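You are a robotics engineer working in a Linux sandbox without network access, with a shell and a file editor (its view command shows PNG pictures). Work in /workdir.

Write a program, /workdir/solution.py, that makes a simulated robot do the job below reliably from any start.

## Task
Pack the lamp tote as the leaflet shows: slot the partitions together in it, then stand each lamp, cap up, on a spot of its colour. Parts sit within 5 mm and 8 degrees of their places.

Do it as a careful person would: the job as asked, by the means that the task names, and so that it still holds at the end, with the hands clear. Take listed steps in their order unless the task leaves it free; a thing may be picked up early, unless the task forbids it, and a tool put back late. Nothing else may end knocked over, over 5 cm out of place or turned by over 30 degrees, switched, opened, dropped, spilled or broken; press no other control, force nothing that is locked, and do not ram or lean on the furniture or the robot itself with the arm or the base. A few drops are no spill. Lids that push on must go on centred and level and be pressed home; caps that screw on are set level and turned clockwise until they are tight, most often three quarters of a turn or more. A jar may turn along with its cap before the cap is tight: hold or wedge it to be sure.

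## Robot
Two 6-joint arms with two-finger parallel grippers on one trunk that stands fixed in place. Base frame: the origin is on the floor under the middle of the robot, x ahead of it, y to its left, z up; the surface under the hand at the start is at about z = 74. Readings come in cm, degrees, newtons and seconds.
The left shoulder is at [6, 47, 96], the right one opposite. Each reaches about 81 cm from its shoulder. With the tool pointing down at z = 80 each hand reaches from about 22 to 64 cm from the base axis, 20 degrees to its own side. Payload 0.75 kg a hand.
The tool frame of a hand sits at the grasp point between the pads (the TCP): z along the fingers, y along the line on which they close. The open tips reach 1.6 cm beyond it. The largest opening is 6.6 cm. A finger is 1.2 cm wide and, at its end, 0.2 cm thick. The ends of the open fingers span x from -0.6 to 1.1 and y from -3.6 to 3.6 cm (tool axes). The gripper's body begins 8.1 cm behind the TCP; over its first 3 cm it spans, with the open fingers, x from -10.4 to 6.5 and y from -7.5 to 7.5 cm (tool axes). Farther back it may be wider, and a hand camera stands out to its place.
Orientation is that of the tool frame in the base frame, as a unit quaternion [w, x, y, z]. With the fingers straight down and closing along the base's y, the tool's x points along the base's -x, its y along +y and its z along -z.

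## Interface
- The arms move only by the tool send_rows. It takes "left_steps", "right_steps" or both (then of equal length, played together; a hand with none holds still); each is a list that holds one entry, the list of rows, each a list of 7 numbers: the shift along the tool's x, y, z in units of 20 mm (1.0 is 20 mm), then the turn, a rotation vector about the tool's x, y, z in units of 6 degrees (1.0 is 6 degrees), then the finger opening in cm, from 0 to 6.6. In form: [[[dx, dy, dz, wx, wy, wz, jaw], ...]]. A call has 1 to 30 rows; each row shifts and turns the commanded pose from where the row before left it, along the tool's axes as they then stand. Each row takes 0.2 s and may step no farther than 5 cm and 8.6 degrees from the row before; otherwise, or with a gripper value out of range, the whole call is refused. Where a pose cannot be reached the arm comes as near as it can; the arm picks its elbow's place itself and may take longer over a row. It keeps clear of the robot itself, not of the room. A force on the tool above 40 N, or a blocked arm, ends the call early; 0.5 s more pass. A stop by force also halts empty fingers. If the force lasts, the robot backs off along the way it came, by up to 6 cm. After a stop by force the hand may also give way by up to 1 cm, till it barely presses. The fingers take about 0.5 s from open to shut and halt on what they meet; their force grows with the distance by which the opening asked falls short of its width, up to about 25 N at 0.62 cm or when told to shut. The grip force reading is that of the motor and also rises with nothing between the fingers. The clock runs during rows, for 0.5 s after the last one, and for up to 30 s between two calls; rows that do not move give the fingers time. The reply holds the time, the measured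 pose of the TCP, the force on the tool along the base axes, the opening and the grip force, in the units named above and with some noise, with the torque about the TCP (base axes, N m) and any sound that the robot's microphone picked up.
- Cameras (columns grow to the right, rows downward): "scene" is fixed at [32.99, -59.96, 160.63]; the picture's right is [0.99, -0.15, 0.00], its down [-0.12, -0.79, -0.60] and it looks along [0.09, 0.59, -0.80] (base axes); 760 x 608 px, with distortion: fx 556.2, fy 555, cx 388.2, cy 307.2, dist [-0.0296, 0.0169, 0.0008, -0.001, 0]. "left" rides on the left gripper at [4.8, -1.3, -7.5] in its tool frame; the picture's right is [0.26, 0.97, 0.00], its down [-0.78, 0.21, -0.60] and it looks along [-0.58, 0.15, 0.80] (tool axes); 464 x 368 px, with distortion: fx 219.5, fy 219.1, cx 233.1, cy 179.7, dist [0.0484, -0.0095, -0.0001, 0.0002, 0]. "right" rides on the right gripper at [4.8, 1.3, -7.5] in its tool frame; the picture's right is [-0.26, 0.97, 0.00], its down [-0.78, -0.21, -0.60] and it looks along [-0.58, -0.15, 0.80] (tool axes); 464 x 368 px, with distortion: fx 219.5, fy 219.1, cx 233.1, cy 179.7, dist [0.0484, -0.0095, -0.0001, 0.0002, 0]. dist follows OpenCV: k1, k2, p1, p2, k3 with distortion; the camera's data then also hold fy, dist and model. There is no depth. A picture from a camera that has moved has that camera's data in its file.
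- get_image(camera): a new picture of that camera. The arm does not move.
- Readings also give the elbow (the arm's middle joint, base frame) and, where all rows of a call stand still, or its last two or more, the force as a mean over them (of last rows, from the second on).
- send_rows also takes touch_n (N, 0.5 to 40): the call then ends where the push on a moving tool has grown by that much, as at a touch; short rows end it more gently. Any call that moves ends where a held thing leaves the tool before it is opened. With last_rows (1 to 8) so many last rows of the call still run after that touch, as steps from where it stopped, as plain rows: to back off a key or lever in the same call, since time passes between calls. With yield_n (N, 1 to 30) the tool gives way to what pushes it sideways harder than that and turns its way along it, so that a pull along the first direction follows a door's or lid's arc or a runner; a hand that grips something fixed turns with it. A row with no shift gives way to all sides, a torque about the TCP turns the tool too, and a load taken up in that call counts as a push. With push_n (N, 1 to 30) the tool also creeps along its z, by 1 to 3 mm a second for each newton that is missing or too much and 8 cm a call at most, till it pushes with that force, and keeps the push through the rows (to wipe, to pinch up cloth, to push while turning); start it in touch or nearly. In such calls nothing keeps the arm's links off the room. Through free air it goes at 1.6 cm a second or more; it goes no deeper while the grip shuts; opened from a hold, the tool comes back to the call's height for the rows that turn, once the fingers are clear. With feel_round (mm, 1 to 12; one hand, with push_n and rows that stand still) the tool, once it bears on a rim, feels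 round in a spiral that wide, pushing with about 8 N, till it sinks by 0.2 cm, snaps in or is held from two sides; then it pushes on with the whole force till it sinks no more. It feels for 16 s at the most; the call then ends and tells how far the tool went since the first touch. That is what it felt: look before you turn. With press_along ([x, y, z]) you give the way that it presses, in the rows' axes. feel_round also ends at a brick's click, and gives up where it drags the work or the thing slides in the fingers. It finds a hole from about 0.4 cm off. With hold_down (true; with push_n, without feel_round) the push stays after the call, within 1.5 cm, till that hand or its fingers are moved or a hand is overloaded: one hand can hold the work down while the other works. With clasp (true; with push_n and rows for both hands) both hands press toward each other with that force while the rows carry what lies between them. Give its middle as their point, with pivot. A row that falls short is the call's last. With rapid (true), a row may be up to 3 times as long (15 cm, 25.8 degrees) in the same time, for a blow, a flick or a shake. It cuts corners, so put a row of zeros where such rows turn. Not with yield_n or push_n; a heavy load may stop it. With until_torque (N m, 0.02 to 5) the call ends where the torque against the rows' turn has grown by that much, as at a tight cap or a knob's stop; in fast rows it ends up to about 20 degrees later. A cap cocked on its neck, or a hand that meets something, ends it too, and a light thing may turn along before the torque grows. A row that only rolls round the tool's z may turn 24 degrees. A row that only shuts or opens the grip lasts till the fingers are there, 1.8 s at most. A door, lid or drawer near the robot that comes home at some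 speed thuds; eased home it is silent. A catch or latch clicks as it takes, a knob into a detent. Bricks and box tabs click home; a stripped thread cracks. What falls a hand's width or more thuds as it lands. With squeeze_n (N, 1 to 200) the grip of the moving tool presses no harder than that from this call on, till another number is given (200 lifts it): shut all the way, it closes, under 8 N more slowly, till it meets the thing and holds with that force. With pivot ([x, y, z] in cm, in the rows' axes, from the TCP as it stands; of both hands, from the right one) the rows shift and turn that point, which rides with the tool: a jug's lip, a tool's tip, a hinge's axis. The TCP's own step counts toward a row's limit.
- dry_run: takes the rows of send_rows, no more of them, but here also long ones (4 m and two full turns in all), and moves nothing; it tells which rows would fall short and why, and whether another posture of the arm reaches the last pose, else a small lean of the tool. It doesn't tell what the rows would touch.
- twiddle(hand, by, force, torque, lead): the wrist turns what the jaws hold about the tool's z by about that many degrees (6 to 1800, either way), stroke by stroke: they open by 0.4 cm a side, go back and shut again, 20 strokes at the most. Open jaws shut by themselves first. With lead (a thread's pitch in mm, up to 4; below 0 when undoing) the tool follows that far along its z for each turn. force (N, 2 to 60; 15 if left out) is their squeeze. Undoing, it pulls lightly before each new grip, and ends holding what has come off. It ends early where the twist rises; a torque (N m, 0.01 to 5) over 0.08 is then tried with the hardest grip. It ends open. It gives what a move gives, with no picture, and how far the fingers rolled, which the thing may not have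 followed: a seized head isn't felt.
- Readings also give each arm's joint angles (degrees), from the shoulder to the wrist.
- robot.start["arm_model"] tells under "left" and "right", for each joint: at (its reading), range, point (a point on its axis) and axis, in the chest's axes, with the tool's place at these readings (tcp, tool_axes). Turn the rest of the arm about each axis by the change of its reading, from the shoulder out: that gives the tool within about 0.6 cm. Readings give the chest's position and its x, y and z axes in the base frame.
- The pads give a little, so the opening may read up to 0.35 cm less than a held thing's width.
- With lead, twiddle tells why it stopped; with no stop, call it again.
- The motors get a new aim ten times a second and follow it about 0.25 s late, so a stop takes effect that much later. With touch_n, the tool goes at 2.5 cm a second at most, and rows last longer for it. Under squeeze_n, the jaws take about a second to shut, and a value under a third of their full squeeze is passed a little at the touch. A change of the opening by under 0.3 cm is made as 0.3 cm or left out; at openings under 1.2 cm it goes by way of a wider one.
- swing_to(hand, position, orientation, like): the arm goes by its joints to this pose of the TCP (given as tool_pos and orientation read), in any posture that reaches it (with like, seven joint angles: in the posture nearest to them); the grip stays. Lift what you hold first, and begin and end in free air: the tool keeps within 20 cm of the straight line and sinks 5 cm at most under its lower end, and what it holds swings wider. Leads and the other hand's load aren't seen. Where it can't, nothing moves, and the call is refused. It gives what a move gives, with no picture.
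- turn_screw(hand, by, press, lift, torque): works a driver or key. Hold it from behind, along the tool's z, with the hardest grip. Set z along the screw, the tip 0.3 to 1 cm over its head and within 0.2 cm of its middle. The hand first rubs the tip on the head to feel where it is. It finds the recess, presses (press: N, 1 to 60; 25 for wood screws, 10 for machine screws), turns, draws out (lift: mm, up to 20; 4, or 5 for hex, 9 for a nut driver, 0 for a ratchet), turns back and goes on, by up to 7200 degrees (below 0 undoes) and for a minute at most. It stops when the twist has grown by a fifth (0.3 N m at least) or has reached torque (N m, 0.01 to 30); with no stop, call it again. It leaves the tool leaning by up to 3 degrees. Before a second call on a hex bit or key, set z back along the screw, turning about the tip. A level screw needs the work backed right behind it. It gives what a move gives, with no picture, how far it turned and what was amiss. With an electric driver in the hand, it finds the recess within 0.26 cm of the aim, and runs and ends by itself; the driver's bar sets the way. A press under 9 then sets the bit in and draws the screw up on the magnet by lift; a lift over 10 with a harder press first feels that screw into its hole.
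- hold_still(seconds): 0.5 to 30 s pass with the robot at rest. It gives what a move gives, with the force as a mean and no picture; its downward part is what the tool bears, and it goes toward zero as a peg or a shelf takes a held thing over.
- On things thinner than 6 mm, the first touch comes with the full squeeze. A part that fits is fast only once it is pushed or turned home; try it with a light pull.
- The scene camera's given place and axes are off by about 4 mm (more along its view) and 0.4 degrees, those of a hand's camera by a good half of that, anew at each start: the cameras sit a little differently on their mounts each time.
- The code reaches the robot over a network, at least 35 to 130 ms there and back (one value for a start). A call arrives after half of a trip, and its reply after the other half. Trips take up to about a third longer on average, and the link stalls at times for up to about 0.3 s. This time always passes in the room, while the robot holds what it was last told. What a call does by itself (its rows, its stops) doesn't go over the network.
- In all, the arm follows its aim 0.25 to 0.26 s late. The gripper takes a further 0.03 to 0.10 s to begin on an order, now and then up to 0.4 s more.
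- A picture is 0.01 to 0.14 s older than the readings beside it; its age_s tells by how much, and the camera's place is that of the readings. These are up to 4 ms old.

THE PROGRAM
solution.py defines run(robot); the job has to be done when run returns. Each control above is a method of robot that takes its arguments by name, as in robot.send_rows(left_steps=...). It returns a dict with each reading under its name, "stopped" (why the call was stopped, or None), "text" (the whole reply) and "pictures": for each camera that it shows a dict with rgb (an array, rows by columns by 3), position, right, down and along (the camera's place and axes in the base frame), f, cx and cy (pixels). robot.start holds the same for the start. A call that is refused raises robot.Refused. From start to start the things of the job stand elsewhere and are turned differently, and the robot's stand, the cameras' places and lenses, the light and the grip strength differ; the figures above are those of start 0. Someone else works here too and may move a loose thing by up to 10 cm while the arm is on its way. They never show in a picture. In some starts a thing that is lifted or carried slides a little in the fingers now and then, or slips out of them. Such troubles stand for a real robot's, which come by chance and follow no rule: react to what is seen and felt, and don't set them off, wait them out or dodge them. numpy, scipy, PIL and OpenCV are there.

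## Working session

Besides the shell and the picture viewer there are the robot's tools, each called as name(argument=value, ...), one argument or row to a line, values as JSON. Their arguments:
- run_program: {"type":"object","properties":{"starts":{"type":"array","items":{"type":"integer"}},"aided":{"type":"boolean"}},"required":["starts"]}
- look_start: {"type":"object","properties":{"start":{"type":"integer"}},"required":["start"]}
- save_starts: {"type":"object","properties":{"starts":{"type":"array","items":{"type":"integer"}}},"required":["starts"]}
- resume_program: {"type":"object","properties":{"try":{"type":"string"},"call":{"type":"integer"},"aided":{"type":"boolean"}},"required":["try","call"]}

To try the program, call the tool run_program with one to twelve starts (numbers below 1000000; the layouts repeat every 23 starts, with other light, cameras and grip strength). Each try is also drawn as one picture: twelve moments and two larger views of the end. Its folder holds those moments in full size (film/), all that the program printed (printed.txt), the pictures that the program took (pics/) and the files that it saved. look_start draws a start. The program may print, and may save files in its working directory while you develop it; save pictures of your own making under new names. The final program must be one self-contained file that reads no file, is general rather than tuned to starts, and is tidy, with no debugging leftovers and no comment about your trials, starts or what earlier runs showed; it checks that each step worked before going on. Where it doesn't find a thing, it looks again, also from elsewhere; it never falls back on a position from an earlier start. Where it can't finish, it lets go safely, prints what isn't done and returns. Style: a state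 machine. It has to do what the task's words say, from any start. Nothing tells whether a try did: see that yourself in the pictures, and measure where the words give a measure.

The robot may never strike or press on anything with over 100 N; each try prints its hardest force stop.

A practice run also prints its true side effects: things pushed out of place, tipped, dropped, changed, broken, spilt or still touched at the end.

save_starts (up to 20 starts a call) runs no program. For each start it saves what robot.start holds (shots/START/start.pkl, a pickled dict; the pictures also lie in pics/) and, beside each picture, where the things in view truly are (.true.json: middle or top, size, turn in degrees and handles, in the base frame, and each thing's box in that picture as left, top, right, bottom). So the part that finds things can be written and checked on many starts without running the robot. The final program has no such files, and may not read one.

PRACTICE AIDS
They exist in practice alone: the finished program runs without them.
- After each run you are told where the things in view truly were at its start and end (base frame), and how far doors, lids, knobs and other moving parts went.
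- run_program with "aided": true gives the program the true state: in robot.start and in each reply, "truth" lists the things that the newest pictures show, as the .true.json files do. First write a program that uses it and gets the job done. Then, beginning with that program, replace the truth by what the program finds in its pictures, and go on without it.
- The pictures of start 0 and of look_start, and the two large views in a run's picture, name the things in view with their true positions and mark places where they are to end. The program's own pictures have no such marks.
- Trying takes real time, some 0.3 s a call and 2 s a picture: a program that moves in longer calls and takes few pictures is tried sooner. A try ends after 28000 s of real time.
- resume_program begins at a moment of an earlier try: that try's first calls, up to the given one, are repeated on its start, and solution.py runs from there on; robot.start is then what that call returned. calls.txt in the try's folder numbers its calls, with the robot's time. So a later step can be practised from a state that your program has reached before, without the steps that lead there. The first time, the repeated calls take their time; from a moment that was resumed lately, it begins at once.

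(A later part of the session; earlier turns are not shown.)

```bash
cd /workdir && python dev/chk.py $(ls runs | grep ^028); cat src/k_job.py
```

```text
028_start2009 15 max 0.30 1 lo(-0.2,-0.1 0d) sh(-0.1,0.0 -1d) sh(-0.1,0.0 0d) sh(-0.2,-0.1 -1d) sh(-0.1,-0.1 0d) re(-0.1,0.1) re(-0.1,-0.1) ye(-0.1,0.1) ye(-0.2,0.1) gr(-0.2,-0.1) gr(-0.3,0.1) bl(-0.2,-0.1) bl(0.0,-0.1) wh(-0.1,-0.1) wh(0.1,-0.1)
028_start2013 15 max 0.31 1 lo(0.0,-0.1 0d) sh(0.0,-0.1 0d) sh(0.0,0.0 0d) sh(0.1,0.0 1d) sh(-0.0,-0.0 0d) re(-0.0,-0.3) re(0.1,-0.0) ye(0.1,-0.1) ye(0.1,0.1) gr(0.2,0.2) gr(-0.0,0.2) bl(0.0,-0.3) bl(0.0,0.1) wh(0.0,-0.1) wh(-0.2,-0.3)
028_start2014 15 max 0.25 1 lo(-0.2,0.1 0d) sh(-0.2,0.0 0d) sh(-0.1,0.1 0d) sh(-0.1,0.1 0d) sh(-0.2,0.1 0d) re(-0.0,-0.1) re(-0.0,0.1) ye(-0.0,0.0) ye(-0.1,0.2) gr(-0.1,0.0) gr(-0.1,-0.0) bl(-0.1,0.1) bl(-0.1,0.1) wh(-0.1,0.1) wh(0.0,0.2)
028_start2015 15 max 0.20 2 lo(0.0,0.0 0d) sh(-0.1,-0.2 1d) sh(-0.1,-0.0 0d) sh(-0.1,0.1 0d) sh(-0.1,-0.0 0d t2) re(-0.1,0.0) re(0.0,-0.0) ye(-0.0,-0.1) ye(-0.1,-0.1) gr(-0.0,0.1) gr(-0.2,-0.1) bl(0.0,0.0) bl(0.0,-0.0) wh(-0.1,0.0) wh(-0.1,0.1)
028_start2016 15 max 0.31 2 lo(-0.1,0.0 1d) sh(-0.1,-0.1 1d) sh(-0.1,0.0 0d t2) sh(-0.0,0.0 0d) sh(-0.1,0.1 0d) re(-0.0,-0.1) re(-0.2,-0.1) ye(0.1,-0.1) ye(-0.0,0.1) gr(0.0,0.2) gr(0.0,0.2) bl(0.0,0.0) bl(0.1,0.1) wh(-0.2,0.3) wh(-0.1,0.3)
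028_start2017 15 max 0.24 0 lo(0.0,0.0 0d) sh(0.0,-0.1 0d) sh(-0.1,0.1 0d) sh(-0.0,0.1 0d) sh(0.1,0.0 0d) re(0.0,0.1) re(0.1,-0.1) ye(0.1,0.2) ye(-0.2,-0.0) gr(-0.0,0.1) gr(0.1,0.1) bl(0.1,-0.1) bl(0.2,0.0) wh(0.0,0.1) wh(0.0,0.2)
028_start2018 15 max 0.35 2 lo(-0.0,-0.1 0d) sh(0.1,-0.1 1d) sh(0.0,-0.1 0d t2) sh(0.1,-0.0 0d) sh(-0.1,0.0 0d) re(-0.0,-0.1) re(-0.0,-0.2) ye(0.0,-0.1) ye(-0.2,-0.2) gr(0.1,-0.1) gr(-0.0,-0.4) bl(-0.1,-0.1) bl(0.0,0.0) wh(-0.0,-0.1) wh(0.1,0.2)
028_start2019 15 max 0.26 3 lo(0.0,0.0 -1d) sh(0.0,0.1 -1d) sh(0.0,0.1 -1d) sh(0.1,-0.0 -3d) sh(-0.0,-0.1 -1d) re(-0.0,0.1) re(-0.0,0.3) ye(-0.0,0.1) ye(0.1,0.0) gr(0.0,0.1) gr(0.2,-0.1) bl(0.0,-0.2) bl(0.1,-0.1) wh(0.0,0.0) wh(0.2,-0.1)
028_start2020 15 max 0.17 1 lo(0.0,0.1 0d) sh(-0.1,0.1 0d) sh(0.0,0.0 0d) sh(-0.0,0.1 1d) sh(-0.0,0.1 0d) re(0.1,-0.1) re(-0.1,-0.1) ye(-0.2,0.1) ye(-0.2,-0.0) gr(-0.1,0.1) gr(-0.1,-0.1) bl(0.1,0.1) bl(-0.0,-0.0) wh(-0.0,0.2) wh(0.1,0.1)
028_start2021 15 max 0.26 2 lo(0.1,0.0 0d) sh(0.1,-0.0 0d) sh(0.1,-0.0 -2d) sh(0.1,-0.0 0d) sh(0.2,-0.0 0d) re(0.1,-0.1) re(0.1,-0.1) ye(0.0,0.1) ye(-0.0,-0.0) gr(-0.0,-0.2) gr(0.2,-0.0) bl(-0.0,-0.1) bl(0.1,-0.1) wh(-0.0,0.0) wh(-0.0,-0.3)
028_start2022 15 max 0.25 2 lo(-0.1,0.0 0d) sh(-0.0,0.0 0d t2) sh(-0.2,0.0 0d) sh(-0.1,0.0 -1d) sh(-0.1,0.0 -1d) re(-0.1,-0.1) re(0.1,0.0) ye(0.0,0.0) ye(-0.1,-0.1) gr(-0.2,0.1) gr(-0.1,-0.1) bl(-0.1,-0.1) bl(-0.1,-0.1) wh(0.1,-0.1) wh(-0.1,0.0)
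028_start2023 15 max 0.21 1 lo(-0.1,0.0 0d) sh(-0.1,0.1 0d) sh(-0.1,0.0 -1d) sh(-0.1,0.0 -1d) sh(-0.1,0.0 -1d) re(0.0,0.1) re(0.1,0.1) ye(-0.0,0.2) ye(0.1,0.1) gr(0.1,0.2) gr(-0.1,0.1) bl(-0.2,0.1) bl(-0.0,0.0) wh(0.0,0.1) wh(-0.1,-0.0)
# ---------------------------------------------------------------- the job

class Goal:
    """A place in the tote and the kind of thing that belongs there."""

    def __init__(self, shape, x, y=0.0, yaw=0.0):
        self.shape, self.T = shape, flat_pose(x, y, yaw, TOTE.FLOOR)

    def error(self, T):
        """How far off a pose in the tote's frame is, in cm and in degrees."""
        off = inv(self.T) @ T
        middle = self.shape.HEIGHT / 2 * UP
        if self.shape.round:
            turn = np.arccos(np.clip(off[2, 2], -1, 1))
        else:
            turn = min(np.linalg.norm(rotvec((off @ turn)[:3, :3])) for turn in self.shape.TURNS)
        return np.linalg.norm(apply(off, middle) - middle), turn / DEG

    def met_by(self, T, shift):
        return bool((np.array(self.error(T)) < (shift, 8.0)).all())


TOLERANCE = 0.5
STEPS = [[Goal(LONG, 0)]]
STEPS += [[Goal(SHORT, PITCH * x, yaw=np.pi / 2) for x in pair] for pair in ((-1.5, -0.5), (0.5, 1.5))]
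STEPS += [[Goal(lamp, *TOTE.spot(lamp.colour, row)[:2]) for row in (-1, 1)] for lamp in LAMPS]
GOALS = [goal for step in STEPS for goal in step]
# Where on the table the looking begins, and the spots from which the cameras cover the rest of it.
MIDDLE = (42, -4)
SWEEP = [(36, 34), (36, -34), (60, -34), (60, 34), (30, 8), (30, -10), (62, 0), (26, 28), (26, -30), (44, 50),
         (44, -52), (26, 48), (26, -48), (70, -48), (70, 46)]


class Job(Planner):
    """The state machine.  Each state is a method that returns the next state."""

    MAX_TROUBLES = 6

    def __init__(self, robot):
        super().__init__(robot)
        self.thing = self.goal = self.take = self.put = self.onward = self.tow_by = None
        self.hint = np.array(MIDDLE)
        self.shun, self.put_off = [], set()
        self.calibrated = False
        self.corrections = 0

    def execute(self):
        state = self.calibrate
        while state is not None:
            try:
                state = state()
            except (Trouble, self.robot.Refused) as trouble:
                print('Trouble in %s: %s' % (state.__name__, trouble))
                self.troubles += 1
                hopeless = self.troubles > self.MAX_TROUBLES + 1
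                state = None if state == self.finish else self.finish if hopeless else self.recover
        left = [goal.shape.name for goal in GOALS if self.occupant(goal, TOLERANCE) is None]
        print('Not done: ' + ', '.join(left) if left else 'The tote is packed.')

    # What is where

    @property
    def carrier(self):
        return next((arm for arm in self.arms if arm.load is not None), None)

    @property
    def giving_up(self):
        return self.troubles >= self.MAX_TROUBLES

    def occupant(self, goal, shift=None):
        """The thing that sits in a place; a good margin is asked for, less so with each correction made."""
        shift = shift or TOLERANCE - 0.08 + 0.03 * self.corrections
        return next((t for t in self.contents(self.tote) if t.shape is goal.shape and goal.met_by(t.T, shift)), None)

    def open_goals(self):
        """The places still to be filled in the first step that is not done."""
        steps = ([goal for goal in step if self.occupant(goal) is None] for step in STEPS)
        return next((goals for goals in steps if goals), [])

    def unpacked(self, shape):
        """The things of a kind that are to be dealt with next: those astray in the tote before any other."""
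        packed = [self.occupant(goal) for goal in GOALS]
        things = [thing for thing in self.resting() if thing.shape is shape and thing not in packed]
        return [thing for thing in things if thing.base is self.tote] or things

    def missing(self):
        """The kinds of which fewer are known than the job needs, but for lamps to be sought when their turn comes."""
        needed = [TOTE, LEAFLET] + [goal.shape for goal in GOALS]
        known = [thing.shape for thing in self.things if not thing.doubted and not (thing.base and thing.base.doubted)]
        return {shape for shape in needed if known.count(shape) < needed.count(shape)} - self.put_off

    def doubt(self, thing):
        """Give up on where a thing was thought to be, and note where to start looking for it."""
        self.hint = self.where(thing)[:2, 3]
        if thing.shape in LAMPS:
            self.things = [t for t in self.things if t is not thing]
        else:
            (thing.base or thing).doubted = True
        raise Trouble('the %s is not seen in its place' % thing.shape.name)

    # Ways of looking

    def go_and_see(self, arm, target, distances, cost, keep_out=()):
        """Take the arm to the best vantage that it can get to; tell whether there was one."""
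        arm.jaw = OPEN
        for q in itertools.islice(self.vantages(arm, target, distances, cost, keep_out), 4):
            corners = self.route(arm, q)
            if corners is not None:
                self.run(arm, corners)
                return True
        return False

    def visit(self, target, distances, cost):
        """Bring the nearer free arm to a vantage of the target; return that arm, if any."""
        for arm in sorted(self.arms, key=lambda arm: np.linalg.norm(arm.chain.shoulder - target)):
            for _ in range(2 if arm.load is None else 0):
                if self.go_and_see(arm, target, distances, cost):
                    return arm
                self.park(self.other(arm))
        return None

    def look_down_on(self, xy, wary=False):
        arm = self.visit(np.r_[xy, TABLE_Z + 2], (28, 34, 40), lambda sight, far: 3 * sight[2] + 0.05 * far)
        return arm and self.look(arm, wary)

    def circle(self, targets):
        """Close views, one of each target, from directions that differ."""
        views, sights = [], []
        for target in targets:
            arm = self.visit(target, (18, 23, 29), lambda sight, far: 3 * sight[2] + 0.08 * far + sum(
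                3 * ramp(sight @ other, 0.85, 1) for other in sights))
            if arm is not None:
                views.append(self.snap(arm))
                self.track_tote(views[-1])
                sights.append(unit(target - views[-1].T[:3, 3]))
        for view in views:
            view.T = self.rig.camera(view.side, view.q)
        return views

    def examine(self, view, found):
        """Look closely at the lamps that a search has found, and at what may be a fallen one."""
        self.things = [thing for thing in self.things if thing not in found]
        if self.missing() & {LONG, SHORT}:
            self.reseat_plates(view)
        for lamp in (lamp for lamp in LAMPS if lamp in self.missing()):
            guesses = [thing.T for thing in found if thing.shape is lamp]
            guesses += [fit.T for fit in self.tumbled(view, lamp)[:3]]
            if guesses:
                self.add_lamp(self.circle([apply(guesses[0], 3 * UP)] * 3), lamp, guesses)

    def telling_vantages(self, arm):
        """Vantages of the tote, those that would teach the calibration most first."""
        def gain(q):
            eye = self.rig.camera(arm.side, q)
            doubt = self.rig.doubt(lambda: eye @ inv(self.rig.camera(arm.side, q)) @ self.rig.tote)
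            return -np.linalg.slogdet(doubt)[1]

        options = self.vantages(arm, self.rig.tote[:3, 3] + 2 * UP, (19, 25),
                                lambda sight, _: 3 * self.rng.random() + 5 * (sight[2] > -0.6))
        return sorted(itertools.islice(options, 25), key=gain)

    def calibrate_arm(self, arm):
        """Show the tote to the arm's camera from several postures; tell whether all views agreed."""
        self.park(self.other(arm))
        jumps, views = self.tote_jumps, 0
        for offset in ((0, 0), (0, 12), (0, -12), (10, 0), (-8, 0)):
            self.go_and_see(arm, self.rig.tote[:3, 3] + [*offset, 2], (28, 32), lambda sight, _: 3 * sight[2])
            if self.track_tote(self.snap(arm)):
                break
        for _ in range(10):
            corners = next(filter(None, (self.route(arm, q) for q in self.telling_vantages(arm))), None)
            if corners is not None:
                self.run(arm, corners)
                views += bool(self.track_tote(self.snap(arm)))
            if views == 6:
                break
        return views == 6 and jumps == self.tote_jumps

    def watch(self, arm, helper, margin=1.06):
        """Look at the tote and the load, also with the helper's camera; return the views."""
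        views = [self.snap(eye) for eye in (helper, arm) if eye is not None]
        found = [self.track_tote(view) for view in views]
        if False in found and True not in found:
            self.doubt(self.tote)
        for view in views:
            view.T = self.rig.camera(view.side, view.q)
        if arm.load is not None:
            self.fit_load(arm, views, margin)
        return views

    def post_helper(self, arm, place, column):
        """Bring the other camera to face a load that goes to this place; return its arm, if it got there."""
        helper, hand = self.other(arm), self.hand(arm)
        target, across = apply(place, [0, 0, 5.5]), (place @ inv(arm.hold))[:3, 1]
        if arm.load.shape is LONG:
            target += 6 * place[:3, 0] * np.sign((helper.chain.shoulder - target) @ place[:3, 0])
        keep_out = np.vstack([self.balls(arm, q, hand) for q in column[::3]]) + [0, 0, 0, 1.0]

        def cost(sight, far):
            return -4 * abs(sight @ across) + 4 * abs(sight[2] + 0.65) + 0.08 * far

        return helper if self.go_and_see(helper, target, (18, 23, 29), cost, keep_out) else None

    # Ways of moving

    def pass_through(self, arm, poses, learn=True):
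        path = [self.rig.motors(arm.side, T) for T in poses]
        if any(q is None for q in path):
            raise Trouble('the place is beyond the %s arm' % arm.side)
        if not arm.follow(path, learn):
            raise Trouble('the %s arm was stopped: %s' % (arm.side, arm.stopped))

    def glide(self, arm, T, step=0.8, learn=True):
        """Take the tool straight to the pose T."""
        start = arm.T
        way = twist_between(start, T)
        n = max(1, int(np.ceil(arm.miss(T) / step)))
        self.pass_through(arm, [twisted(start, way * (k + 1) / n) for k in range(n)], learn)

    def column_at(self, arm, T, depth):
        column = self.column(arm, T, self.hand(arm), depth)
        if column is None:
            raise Trouble('the place is beyond the %s arm' % arm.side)
        return column

    def rise(self, arm, depth):
        """Go up to the travel level, plumb for as much of this depth as the arm can."""
        start, hand = arm.T, self.hand(arm)
        depth = min(depth, self.ascent(arm, start, hand, 0.3)[-1][2, 3] - start[2, 3])
        depth = next((d for d in (depth, depth / 2) if self.column(arm, start, hand, d, -0.3)), 0.3)
        self.pass_through(arm, [shifted(start, 0.3 * UP)] + self.ascent(arm, start, hand, depth)[1:])

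    def let_go(self, arm, base, place, depth):
        """Open the hand over a load that has come to rest at about this place, and rise."""
        thing = arm.load
        T = shifted(place, (self.where(thing) - place)[:3, 3] * [1, 1, 0])
        arm.grip(max(thing.shape.jaw(T) - 0.4, arm.width + 0.9))
        arm.load = None
        thing.base, thing.cov = base, on_table(2, 0.2)
        thing.T = T if base is None else inv(self.where(base)) @ T
        self.rise(arm, depth)

    def lower(self, arm, place):
        """Lower the load to a pose; tell whether it got there."""
        T = place @ inv(arm.hold)
        T = shifted(T, -arm.load.shape.DRIFT * unit(self.wrist(arm, T) * [1, 1, 0]))
        self.glide(arm, T, 0.6, False)
        if arm.T[2, 3] - T[2, 3] > 0.3:
            self.glide(arm, shifted(T, -0.4 * UP), 0.6, False)
        return arm.T[2, 3] - T[2, 3] < 0.35

    # The states

    def calibrate(self):
        self.rig.put_tote(flat_pose(*MIDDLE, 0))
        self.seek_leaflet(self.overview())
        self.calibrated = all(self.calibrate_arm(arm) for arm in self.arms[::-1])
        if self.calibrated:
            return self.survey
        self.rig.forget()
        self.things = [thing for thing in self.things if thing is not self.tote]
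        raise Trouble('the views of the tote do not agree')

    def survey(self):
        for k, xy in enumerate(SWEEP):
            if k >= 5 and not self.missing():
                break
            self.look_down_on(xy)
        return self.search if self.missing() else self.choose

    def choose(self):
        goals = self.open_goals()
        if not goals or self.giving_up:
            return self.finish if goals else self.inspect
        things, self.tow_by = self.unpacked(goals[0].shape), None
        if not things:
            self.put_off.clear()
            raise Trouble('no %s is known' % goals[0].shape.name)
        self.corrections += things[0].base is self.tote
        for slack in (1.0, 0.3):
            targets = {goal: self.sites(things[0], self.rig.tote @ goal.T, self.tote, slack) for goal in goals}
            sources = {thing: self.sites(thing, self.where(thing), thing.base, slack) for thing in things}
            plans = {(thing, goal): self.direct(sources[thing], targets[goal]) for thing in things for goal in goals}
            if min(cost for cost, _ in plans.values()) > DETOUR_COST + 2:
                self.find_clearings()
                for thing, goal in plans:
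                    detour = self.indirect(thing, sources[thing], targets[goal])
                    plans[thing, goal] = min(plans[thing, goal], detour, key=first)
                    if detour[0] < DETOUR_COST + 5:
                        break

            def total(pair):
                rest = [min(plans[later][0], 8) for later in plans if not set(later) & set(pair)]
                return plans[pair][0] + 1.05 * min(rest, default=0)

            self.thing, self.goal = min(plans, key=total)
            self.take = plans[self.thing, self.goal][1]
            if self.take is not None:
                return self.fetch
        for self.thing in things:
            if self.thing.base is not None and self.thing.base.shape in HOLDERS:
                self.take, self.tow_by = self.towing(self.thing)
                if self.take is not None:
                    return self.fetch
        self.shun = [T[:2, 3] for T in [self.where(things[0]), self.rig.tote @ goals[0].T]]
        self.goal, (self.thing, self.take) = None, self.obstacle(self.shun)
        if self.take is None:
            raise Trouble('no grip is found for the %s' % goals[0].shape.name)
        self.troubles += 0.5
        return self.fetch

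    def sight(self, arm, thing, take, close):
        """Look at a thing that is about to be taken; the tool's pose for it, or None if the plan no longer fits."""
        before, seen = self.where(thing), thing.base or thing
        view = self.look(arm)
        if thing.base is self.tote:
            self.recheck([view])
        elif seen in view.denies or close and seen not in view.confirms:
            self.doubt(thing)
        elif thing.base is not None:
            self.fit_seated(view, thing)
        site = Site(self, arm, thing, self.where(thing), thing.base, 0)
        T = site.place @ take.turn @ take.grip
        return T if distance(before, site.place) < 1.0 and np.isfinite(site.crowding(T, take.grip)) else None

    def fetch(self):
        thing, take, arm = self.thing, self.take, self.take.arm
        arm.jaw = jaw = thing.shape.jaw(self.where(thing))
        self.travel(arm, self.column_at(arm, self.where(thing) @ take.turn @ take.grip, take.depth))
        T = self.sight(arm, thing, take, False)
        if T is not None:
            self.pass_through(arm, self.ascent(arm, T, self.hand(arm), take.depth)[:3:-1] + [shifted(T, 3 * UP)])
            T = self.sight(arm, thing, take, True)
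        if T is None:
            self.rise(arm, 0.3)
            return self.choose
        arm.settle(shifted(T, 3 * UP), 0.2)
        self.glide(arm, T)
        arm.settle(T, 0.3, 4)
        if arm.miss(T) > 0.5 or not arm.take(thing, T, take.grip):
            arm.grip(jaw)
            raise Trouble('the fingers did not get hold of the %s' % thing.shape.name)
        if self.tow_by is not None:
            return self.tow
        self.rise(arm, take.depth)
        arm.check_load()
        if thing.shape.round:
            self.fit_load(arm, [self.snap(arm)])
        return self.carry

    def tow(self):
        arm, thing, holder = self.carrier, self.thing, self.thing.base
        holder.T, holder.cov = twisted(holder.T, self.tow_by), on_table(2, 0.5)
        upright = pose(turn_z(flat_of(self.take.turn)[2]))
        arm.load = None
        self.glide(arm, holder.T @ thing.T @ upright @ self.take.grip, 0.4, False)
        arm.grip(thing.shape.JAW + 0.6)
        self.rise(arm, TABLE_DEPTH)
        self.look(arm)
        return self.choose

    def carry(self):
        arm, thing = self.carrier, self.thing
        grip = inv(arm.hold)
        if self.goal is None or self.giving_up:
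            self.find_clearings(self.shun)
            self.onward = self.aside(arm, thing, grip)
            if self.onward is None:
                raise Trouble('no room is found for the %s' % thing.shape.name)
            return self.set_down
        place = self.rig.tote @ self.goal.T
        self.put = Site(self, arm, thing, place, self.tote, 0.15).access(grip)
        if self.put is not None and self.put.cost < DETOUR_COST + 1:
            return self.insert
        self.find_clearings()
        for lying, slack in itertools.product((False, True)[:1 + thing.shape.round], (1.0, 0.3)):
            targets = self.sites(thing, place, self.tote, slack)
            self.onward = self.relay(arm, thing, grip, targets, lying) if thing.shape.round else \
                self.pass_on(arm, thing, targets)
            if self.put is not None and (self.onward is None or self.onward[0] > self.put.cost - 1.5):
                return self.insert
            if self.onward is not None:
                return self.set_down if thing.shape.round else self.hand_over
        raise Trouble('no way on is found for the %s' % thing.shape.name)

    def set_down(self):
        arm = self.carrier
        _, place, put = self.onward
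        place = place @ put.turn
        self.travel(arm, self.column_at(arm, place @ inv(arm.hold), put.depth))
        view = self.look(arm)
        self.fit_load(arm, [view])
        if self.space(0).gaps(moved_balls(place, self.thing.shape.balls())).min() < 0.5:
            return self.carry
        column = self.column_at(arm, place @ inv(arm.hold), put.depth)
        self.pass_through(arm, [self.rig.tool(arm.side, q) for q in column[:0:-1]])
        if not self.lower(arm, shifted(place, -0.05 * UP)):
            raise Trouble('the %s does not come down on the table' % self.thing.shape.name)
        self.let_go(arm, None, place, put.depth)
        self.look(arm)
        return self.choose

    def hand_over(self):
        giver, thing = self.carrier, self.thing
        taker = self.other(giver)
        grip, place = self.onward[2:]
        self.travel(giver, [self.solve(giver, place @ inv(giver.hold))])
        taker.jaw = thing.shape.JAW
        self.run(taker, self.route(taker, self.solve(taker, place @ grip @ self.BACK_OFF)))
        self.fit_load(giver, [self.snap(giver), self.snap(taker)])
        if self.hands_apart(thing.shape, inv(giver.hold), grip) < 0.5:
            return self.carry
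        T = self.where(thing) @ grip
        taker.settle(T @ self.BACK_OFF, 0.2)
        self.glide(taker, T)
        taker.settle(T, 0.12, 4)
        if taker.miss(T) > 0.5 or not taker.take(thing, T, grip):
            taker.grip(thing.shape.JAW)
            self.glide(taker, T @ self.BACK_OFF)
            raise Trouble('the other hand did not get hold of the %s' % thing.shape.name)
        giver.grip(thing.shape.JAW)
        giver.load = None
        self.glide(giver, giver.T @ self.BACK_OFF)
        self.fit_load(taker, [self.snap(giver), self.snap(taker)])
        self.park(giver)
        return self.carry

    def insert(self):
        arm, thing, local = self.carrier, self.thing, self.goal.T @ self.put.turn
        planned = self.rig.tote @ local
        column = self.column_at(arm, planned @ inv(arm.hold), TOTE_DEPTH)
        self.travel(arm, column)
        helper = self.post_helper(arm, planned, column)
        self.watch(arm, helper)
        place = self.rig.tote @ local
        site = Site(self, arm, thing, place, self.tote, 0)
        if distance(planned, place) > 1.0 or not np.isfinite(site.crowding(place @ inv(arm.hold), inv(arm.hold))):
            return self.carry
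        (above, check), *stages = thing.shape.entry(inv(arm.hold))
        self.glide(arm, place @ above @ inv(arm.hold))
        if check:
            self.watch(arm, helper)
        arm.settle(self.rig.tote @ local @ above @ inv(arm.hold))
        for stage, check in stages:
            through = self.lower(arm, self.rig.tote @ local @ stage)
            if through and check:
                self.rig.loosen_tote(0.1, 0.4)
                self.watch(arm, helper, 1.5)
                P = thing.shape.balls()[:, :3]
                off = (apply(inv(self.rig.tote @ local @ stage) @ self.where(thing), P) - P)[P[:, 2] < 5]
                through = max(abs(off[:, :2]).max(), off[:, 2].max()) < 0.55
            if not through:
                self.rig.loosen_tote(0.2, 1.0)
                raise Trouble('the %s does not go in' % thing.shape.name)
        self.let_go(arm, self.tote, self.rig.tote @ local, TOTE_DEPTH)
        self.rig.loosen_tote(0.1, 0.4)
        self.recheck(self.watch(arm, helper))
        self.troubles *= self.occupant(self.goal) is None
        return self.choose

    def inspect(self):
        for thing in self.recheck(self.circle([apply(self.rig.tote, [x, 0, 6]) for x in (-4, -9, 4, 9)])):
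            if thing.shape.round:
                self.doubt(thing)
        return self.choose if self.open_goals() else self.finish

    def recover(self):
        for arm in self.arms:
            arm.sync()
            if arm.load is not None and not arm.holds():
                self.hint = self.where(arm.load)[:2, 3]
                self.things.remove(arm.load)
                arm.load = None
            if arm.load is None and arm.width < SHORT.JAW - 0.5:
                arm.grip(SHORT.JAW)
            self.rise(arm, TOTE_DEPTH)
        return self.resume

    def resume(self):
        if self.giving_up:
            return self.finish if self.carrier is None else self.carry
        if not self.calibrated:
            return self.calibrate
        return self.search if self.missing() else self.choose if self.carrier is None else self.carry

    def search(self):
        around = [self.hint + 11 * heading(a)[:2] for a in np.arange(4) * np.pi / 2]
        for xy in [self.hint, None] + around + SWEEP:
            known = list(self.things)
            view = self.overview() if xy is None else self.look_down_on(xy, True)
            if xy is None:
                self.review(view)
            if view is not None:
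                self.examine(view, [thing for thing in self.things if thing not in known and thing.shape.round])
            if not self.missing():
                return self.resume
        if all(shape.round and (self.unpacked(shape) or shape is not self.open_goals()[0].shape)
               for shape in self.missing()):
            self.put_off |= self.missing()
            return self.resume
        self.troubles += self.MAX_TROUBLES / 2 - 1
        raise Trouble('not found: ' + ', '.join(shape.name for shape in self.missing()))

    def finish(self):
        for arm in self.arms:
            self.rise(arm, 1.0)
        for arm in self.arms:
            self.park(arm)


def run(robot):
    Job(robot).execute()
```

```bash
cd /workdir && grep -n "Trouble\|^[A-Z_]* t=" runs/028_start2009/log.txt | tail -40; echo; tail -130 runs/028_start2009/log.txt | cut -c1-220
```

```text
326:FETCH t=762 call=348 cpu=36 blue lamp [23.06 -6.92 74.  ] right x 0.0 z 6.2 tilt 0 flip 0 lean 0 cost 0.00 goal [5.7  2.85]
335:CARRY t=779 call=356 cpu=37
336:INSERT t=779 call=356 cpu=37 right x 0.0 z 6.3 tilt 0 flip 0 lean 0 cost 0.00
350:CHOOSE t=806 call=372 cpu=38
351:FETCH t=806 call=372 cpu=38 blue lamp [ 24.17 -18.71  74.  ] right x 0.0 z 6.2 tilt 0 flip 0 lean 0 cost 0.00 goal [ 5.7  -2.85]
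360:CARRY t=822 call=380 cpu=39
361:INSERT t=822 call=380 cpu=39 right x -0.2 z 6.2 tilt 0 flip 0 lean 0 cost 0.09
375:CHOOSE t=855 call=399 cpu=40
376:FETCH t=855 call=399 cpu=41 white lamp [38.35 18.4  74.01] right x 0.0 z 6.2 tilt 50 flip 0 lean 0 cost 0.99 goal [11.4   2.85]
385:CARRY t=886 call=411 cpu=42
386:INSERT t=886 call=411 cpu=42 right x 0.2 z 6.3 tilt 51 flip 0 lean 0 cost 0.49
392:>>> Trouble in insert: the white lamp does not go in
393:RECOVER t=930 call=427 cpu=43
394:CARRY t=937 call=431 cpu=43
395:INSERT t=937 call=431 cpu=43 right x 0.0 z 6.2 tilt 51 flip 0 lean 0 cost 0.43
401:>>> Trouble in insert: the white lamp does not go in
402:RECOVER t=962 call=444 cpu=43
403:CARRY t=969 call=448 cpu=43
404:INSERT t=969 call=448 cpu=43 right x -0.0 z 6.3 tilt 42 flip 0 lean 0 cost 0.54
408:CARRY t=975 call=452 cpu=44
409:INSERT t=975 call=452 cpu=44 right x -0.1 z 6.4 tilt 41 flip 0 lean 0 cost 0.74
419:>>> Trouble in insert: the white lamp does not go in
420:RECOVER t=1002 call=467 cpu=45
421:CARRY t=1010 call=471 cpu=45
422:INSERT t=1010 call=471 cpu=45 right x 0.5 z 6.0 tilt 31 flip 0 lean 0 cost 0.72
436:CHOOSE t=1063 call=494 cpu=46
437:FETCH t=1063 call=494 cpu=47 white lamp [ 39.88 -18.01  74.4 ] right x 0.0 z 6.2 tilt 10 flip 0 lean 0 cost 0.57 goal [11.4  -2.85]
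448:CARRY t=1082 call=503 cpu=49
449:INSERT t=1082 call=503 cpu=49 right x 0.1 z 6.2 tilt 10 flip 0 lean 0 cost 0.55
463:CHOOSE t=1116 call=520 cpu=50
464:FETCH t=1116 call=520 cpu=51 white lamp [63.32 29.71 74.  ] left x 0.0 z 6.2 tilt 10 flip 0 lean 0 cost 0.06 goal [11.4   2.85]
473:CARRY t=1137 call=529 cpu=51
474:SET_DOWN t=1137 call=529 cpu=51
482:CHOOSE t=1160 call=537 cpu=52
483:FETCH t=1160 call=537 cpu=52 white lamp [25.87  1.11 74.  ] right x 0.0 z 6.2 tilt 0 flip 0 lean 0 cost 0.00 goal [11.4   2.85]
492:CARRY t=1184 call=546 cpu=52
493:INSERT t=1184 call=546 cpu=53 right x 0.0 z 6.2 tilt 0 flip 0 lean 0 cost 0.10
507:CHOOSE t=1208 call=559 cpu=54
508:INSPECT t=1208 call=559 cpu=54
514:FINISH t=1238 call=570 cpu=56

   v154 right tote True 90/108 [-0.   -0.01  0.03  0.01 -0.03 -0.01] jumps 1 est-true [-0.27  0.08  0.  ] dyaw -0.6 tilt 0.0/0
   v[153, 154] load True 59/92 slid [-0.54 -0.47  0.48 -0.06  0.05  0.13] w 2.45 est-true [-0.48  0.13 -0.09] dyaw 0.0 tilt 3.2/7
CARRY t=975 call=452 cpu=44
INSERT t=975 call=452 cpu=44 right x -0.1 z 6.4 tilt 41 flip 0 lean 0 cost 0.74
   v155 left tote True 135/144 [ 0.01 -0.03  0.04  0.02  0.01 -0.01] jumps 1 est-true [-0.26  0.08  0.  ] dyaw -0.6 tilt 0.0/0
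   v156 right tote True 104/117 [-0.02 -0.02 -0.    0.01 -0.   -0.01] jumps 1 est-true [-0.26  0.08  0.  ] dyaw -0.6 tilt 0.0/0
   v[155, 156] load True 58/90 slid [-0.04 -1.26  0.04  0.04  0.01  0.  ] w 2.45 est-true [-0.5   0.08 -0.13] dyaw 0.0 tilt 2.9/6
   settle 1.10 -> 0.13 in 6
   lower True off [ 0.61 -0.18 -0.06  0.27  0.48 -0.17] F [3.8, 1.1, 2.8]
   lower True off [ 0.42 -0.18 -0.11  0.16  0.26  0.04] F [-10.3, -5.3, 3.9]
   v157 left tote True 102/119 [-0.02 -0.02 -0.79 -0.3  -0.01  0.  ] jumps 1 est-true [-0.2  0.1  0. ] dyaw -0.2 tilt 0.0/0
   v158 right tote True 130/149 [-0.04 -0.02 -0.43 -0.01 -0.01  0.01] jumps 1 est-true [-0.21  0.08  0.  ] dyaw -0.5 tilt 0.0/0
   v[157, 158] load True 28/37 slid [ 0.33 -9.18 -0.41  0.36 -0.06 -0.66] w 2.45 est-true [-0.17 -0.04  0.23] dyaw 0.0 tilt 9.3/5
>>> Trouble in insert: the white lamp does not go in
RECOVER t=1002 call=467 cpu=45
CARRY t=1010 call=471 cpu=45
INSERT t=1010 call=471 cpu=45 right x 0.5 z 6.0 tilt 31 flip 0 lean 0 cost 0.72
   v159 left tote True 150/157 [ 0.   -0.03 -0.19 -0.04  0.   -0.01] jumps 1 est-true [-0.25  0.19  0.  ] dyaw -0.7 tilt 0.0/0
   v160 right tote None 3/3
   v[159, 160] load True 67/94 slid [-0.1   2.79  0.07  0.14  0.   -0.01] w 2.45 est-true [-0.44  0.24  0.11] dyaw 0.0 tilt 2.0/4
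   settle 0.33 -> 0.21 in 6
   lower True off [-0.09 -0.09  0.2   0.07 -0.05  0.04] F [1.8, 2.6, 2.4]
   lower True off [ 0.03 -0.12  0.3   0.12 -0.07  0.22] F [-1.7, -1.5, 6.1]
   v161 left tote True 106/124 [ 0.   -0.02  0.08  0.02 -0.01 -0.  ] jumps 1 est-true [-0.23  0.18  0.  ] dyaw -0.6 tilt 0.0/0
   v162 right tote None 33/36
   v[161, 162] load True 30/34 slid [ 0.15 -1.34 -0.13 -0.05 -0.01 -0.03] w 2.45 est-true [-0.37  0.24  0.18] dyaw 0.0 tilt 1.5/2
   grip right (3.8000000000000003,) width 3.84 force 0.1
   v163 left tote True 127/134 [-0.   -0.03 -0.06 -0.01 -0.04 -0.  ] jumps 1 est-true [-0.25  0.16  0.  ] dyaw -0.7 tilt 0.0/0
   v164 right tote True 50/52 [-0.    0.    0.    0.02 -0.01  0.  ] jumps 1 est-true [-0.24  0.15  0.  ] dyaw -0.7 tilt 0.0/0
   packed ye 0.03/0.1 ye 0.13/0.1 gr 0.23/0.1 bl 0.19/0.1 wh 0.44/0.0 sh 0.09/0.5 sh 0.16/0.3 sh 0.24/0.5 sh 0.10/0.3 re 0.06/0.2 bl 0.13/0.1 gr 0.19/0.0 lo 0.17/0.8 re 0.23/0.2
CHOOSE t=1063 call=494 cpu=46
FETCH t=1063 call=494 cpu=47 white lamp [ 39.88 -18.01  74.4 ] right x 0.0 z 6.2 tilt 10 flip 0 lean 0 cost 0.57 goal [11.4  -2.85]
   v165 right tote True 86/86 [-0.01 -0.01  0.1   0.02 -0.05 -0.01] jumps 1 est-true [-0.23  0.12  0.  ] dyaw -0.6 tilt 0.0/0
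   v165 confirms [] missing []
   packed ye 0.03/0.1 ye 0.13/0.1 gr 0.23/0.1 bl 0.19/0.1 wh 0.28/0.1 sh 0.09/0.5 sh 0.16/0.3 sh 0.24/0.5 sh 0.12/0.4 re 0.06/0.2 bl 0.13/0.1 gr 0.19/0.0 lo 0.17/0.8 re 0.23/0.2
   v166 right tote True 82/83 [-0.01 -0.02 -0.2   0.03 -0.02 -0.01] jumps 1 est-true [-0.23  0.12  0.  ] dyaw -0.6 tilt 0.0/0
   v166 confirms [] missing []
   packed ye 0.03/0.1 ye 0.13/0.1 gr 0.23/0.1 bl 0.19/0.1 wh 0.20/0.1 sh 0.09/0.5 sh 0.16/0.3 sh 0.24/0.5 sh 0.14/0.3 re 0.06/0.2 bl 0.13/0.1 gr 0.19/0.0 lo 0.17/0.8 re 0.23/0.2
   settle 0.24 -> 0.07 in 1
   settle 0.10 -> 0.10 in 0
   grip right (0, 24) width 2.45 force 20.1
   v[167] load True 54/55 slid [-0.04  0.01  0.01  0.11 -0.01 -0.15] w 2.45 est-true [-0.35  0.18  0.12] dyaw 0.0 tilt 0.3/0
CARRY t=1082 call=503 cpu=49
INSERT t=1082 call=503 cpu=49 right x 0.1 z 6.2 tilt 10 flip 0 lean 0 cost 0.55
   v168 left tote True 125/138 [ 0.   -0.   -0.03 -0.01 -0.02 -0.  ] jumps 1 est-true [-0.23  0.12  0.  ] dyaw -0.6 tilt 0.0/0
   v169 right tote None 31/38
   v[168, 169] load True 89/113 slid [-0.25  0.68  0.05 -0.1  -0.    0.21] w 2.45 est-true [-0.35  0.04 -0.04] dyaw 0.0 tilt 0.8/0
   settle 0.13 -> 0.06 in 3
   lower True off [-0.24  0.02 -0.14 -0.14 -0.14  0.06] F [0.7, 1.4, 4.0]
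   lower True off [ 0.02 -0.07  0.08 -0.06 -0.03  0.03] F [2.4, 2.7, 5.4]
   v170 left tote True 109/129 [ 0.01  0.   -0.01 -0.01  0.01 -0.01] jumps 1 est-true [-0.23  0.12  0.  ] dyaw -0.7 tilt 0.0/0
   v171 right tote True 62/68 [ 0.02  0.    0.   -0.01 -0.23 -0.  ] jumps 1 est-true [-0.23 -0.03  0.  ] dyaw -0.6 tilt 0.0/0
   v[170, 171] load True 44/58 slid [ 0.28 -2.2  -0.06  0.02 -0.02 -0.22] w 2.45 est-true [-0.31  0.08  0.15] dyaw 0.0 tilt 2.2/1
   grip right (3.8000000000000003,) width 3.84 force 0.2
   v172 left tote True 122/135 [ 0.02 -0.   -0.07  0.03  0.08 -0.01] jumps 1 est-true [-0.2   0.02  0.  ] dyaw -0.6 tilt 0.0/0
   v173 right tote True 93/108 [-0.   -0.02  0.06 -0.01  0.01  0.  ] jumps 1 est-true [-0.21  0.02  0.  ] dyaw -0.6 tilt 0.0/0
   packed ye 0.03/0.1 ye 0.13/0.1 gr 0.23/0.1 bl 0.14/0.1 wh 0.10/0.1 sh 0.09/0.5 sh 0.16/0.3 sh 0.21/0.9 sh 0.25/0.6 re 0.06/0.2 bl 0.27/0.1 gr 0.30/0.1 lo 0.19/0.9 re 0.23/0.2
CHOOSE t=1116 call=520 cpu=50
FETCH t=1116 call=520 cpu=51 white lamp [63.32 29.71 74.  ] left x 0.0 z 6.2 tilt 10 flip 0 lean 0 cost 0.06 goal [11.4   2.85]
   v174 left tote None 0/0
   v174 confirms ['white '] missing []
   v175 left tote None 0/0
   v175 confirms ['white '] missing []
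   settle 0.25 -> 0.12 in 1
   settle 0.22 -> 0.22 in 0
   grip left (0, 24) width 2.48 force 20.2
   v[176] load True 56/56 slid [ 0.05 -0.28 -0.01 -0.    0.01 -0.06] w 2.48 est-true [-0.21 -0.06  0.1 ] dyaw 0.0 tilt 0.0/0
CARRY t=1137 call=529 cpu=51
SET_DOWN t=1137 call=529 cpu=51
   v177 left tote True 124/129 [ 0.01  0.   -0.13 -0.    0.08 -0.  ] jumps 1 est-true [-0.2   0.06  0.  ] dyaw -0.6 tilt 0.0/0
   v177 confirms [] missing []
   v[177] load True 55/56 slid [ 0.08  0.03 -0.01  0.    0.   -0.  ] w 2.48 est-true [-0.19  0.23  0.2 ] dyaw 0.0 tilt 0.1/0
   lower True off [-0.04 -0.05  0.05 -0.04 -0.12  0.2 ] F [-1.1, 2.7, 5.8]
   grip left (3.8000000000000003,) width 3.77 force 0.0
   v178 left tote True 165/180 [ 0.01 -0.01 -0.08  0.02  0.04 -0.  ] jumps 1 est-true [-0.19  0.08  0.  ] dyaw -0.7 tilt 0.0/0
   v178 confirms ['white '] missing []
CHOOSE t=1160 call=537 cpu=52
FETCH t=1160 call=537 cpu=52 white lamp [25.87  1.11 74.  ] right x 0.0 z 6.2 tilt 0 flip 0 lean 0 cost 0.00 goal [11.4   2.85]
   v179 right tote True 73/81 [-0.   -0.01 -0.08  0.01 -0.   -0.  ] jumps 1 est-true [-0.18  0.08  0.  ] dyaw -0.7 tilt 0.0/0
   v179 confirms ['white '] missing []
   v180 right tote True 72/79 [-0.   -0.01 -0.03 -0.01  0.01 -0.  ] jumps 1 est-true [-0.19  0.08  0.  ] dyaw -0.7 tilt 0.0/0
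   v180 confirms ['white '] missing []
   settle 0.08 -> 0.08 in 0
   settle 0.09 -> 0.09 in 0
   grip right (0, 24) width 2.48 force 19.8
   v[181] load True 45/46 slid [-0.31  0.04  0.    0.05 -0.   -0.09] w 2.48 est-true [-0.2   0.03  0.12] dyaw 0.0 tilt 0.4/0
CARRY t=1184 call=546 cpu=52
INSERT t=1184 call=546 cpu=53 right x 0.0 z 6.2 tilt 0 flip 0 lean 0 cost 0.10
   v182 left tote True 157/158 [ 0.   -0.02 -0.02 -0.01  0.01 -0.01] jumps 1 est-true [-0.19  0.08  0.  ] dyaw -0.7 tilt 0.0/0
   v183 right tote True 58/58 [ 0.01  0.   -0.03 -0.01 -0.02 -0.  ] jumps 1 est-true [-0.19  0.08  0.  ] dyaw -0.7 tilt 0.0/0
   v[182, 183] load True 90/103 slid [-0.15  0.54  0.   -0.05 -0.    0.11] w 2.48 est-true [-0.27  0.   -0.06] dyaw 0.0 tilt 0.7/0
   settle 0.10 -> 0.10 in 0
   lower True off [-0.14  0.08  0.37 -0.14 -0.08 -0.04] F [-2.6, -0.8, 2.1]
   lower True off [-0.05  0.12 -0.03 -0.16 -0.04  0.02] F [-0.2, -0.9, 5.1]
   v184 left tote True 135/137 [ 0.   -0.02  0.01  0.    0.01 -0.  ] jumps 1 est-true [-0.19  0.08  0.  ] dyaw -0.7 tilt 0.0/0
   v185 right tote None 24/24
   v[184, 185] load True 48/51 slid [ 0.28 -0.56 -0.    0.05 -0.02 -0.13] w 2.48 est-true [-0.31 -0.    0.06] dyaw 0.0 tilt 0.5/1
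   grip right (3.8000000000000003,) width 3.77 force 0.0
   v186 left tote True 142/143 [ 0.   -0.02  0.01 -0.   -0.01 -0.01] jumps 1 est-true [-0.19  0.08  0.  ] dyaw -0.7 tilt 0.0/0
   v187 right tote True 57/57 [-0.01 -0.    0.02 -0.01 -0.02  0.  ] jumps 1 est-true [-0.2   0.06  0.  ] dyaw -0.7 tilt 0.0/0
   packed ye 0.03/0.1 ye 0.13/0.1 gr 0.28/0.1 bl 0.17/0.1 wh 0.08/0.1 sh 0.09/0.5 sh 0.16/0.3 sh 0.19/0.8 sh 0.23/0.2 re 0.06/0.2 bl 0.25/0.1 gr 0.30/0.1 lo 0.20/0.9 re 0.23/0.2 wh 0.07/0.1
CHOOSE t=1208 call=559 cpu=54
INSPECT t=1208 call=559 cpu=54
   v188 right tote True 107/141 [-0.01 -0.03  0.05 -0.07 -0.   -0.01] jumps 1 est-true [-0.22  0.06  0.  ] dyaw -0.6 tilt 0.0/0
   v189 left tote True 86/94 [-0.01  0.   -0.04  0.03 -0.02 -0.  ] jumps 1 est-true [-0.21  0.06  0.  ] dyaw -0.7 tilt 0.0/0
   v190 right tote True 170/172 [ 0.02  0.   -0.05  0.02  0.06 -0.01] jumps 1 est-true [-0.21  0.08  0.  ] dyaw -0.7 tilt 0.0/0
   v191 right tote True 89/89 [-0.02  0.03 -0.22  0.07  0.03  0.01] jumps 1 est-true [-0.2   0.09  0.  ] dyaw -0.7 tilt 0.0/0
   packed ye 0.10/0.1 ye 0.17/0.1 gr 0.30/0.1 bl 0.11/0.1 wh 0.06/0.1 sh 0.09/0.5 sh 0.19/0.1 sh 0.29/0.9 sh 0.08/0.2 re 0.03/0.2 bl 0.25/0.1 gr 0.31/0.1 lo 0.16/0.9 re 0.25/0.3 wh 0.08/0.2
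FINISH t=1238 call=570 cpu=56
>>> The tote is packed.
>>> calls 575 pics 192 clock 1258.2 cpu 56
tote [38.4  -6.01 74.  ] -97.70884396594194
yellow lamp [36.44  0.04 74.41] -52.71377209980443
yellow lamp [41.97 -0.58 74.4 ] -52.71133472527271
green lamp [35.42 -5.36 74.4 ] -52.707655870787775
blue lamp [ 40.35 -12.04  74.4 ] 37.29221037396997
white lamp [ 34.07 -16.87  74.41] 37.29022421520052
leaflet [ 64.42 -20.05  74.  ] 20.535962893258972
wide holder [ 38.07 -36.46  74.03] 161.7897669005863
short partition [39.57  2.54 74.46] -8.141302414416016
short partition [38.81 -3.11 74.57] -7.762398970900242
short partition [38.06 -8.57 74.53] -8.541262911465333
short partition [ 37.24 -14.43  74.47] -7.788120719359638
red lamp [37.11  5.64 74.4 ] 37.28312144735352
blue lamp [ 34.67 -11.07  74.4 ] 37.290109109634976
green lamp [41.39 -6.14 74.39] 37.29061079255248
narrow holder [51.14 -1.57 74.  ] 87.81654074070529
long partition [38.36 -5.88 74.49] 82.33518341845499
red lamp [42.56  5.04 74.4 ] -52.71275794629186
white lamp [ 39.69 -17.78  74.41] 37.29513411552005
```

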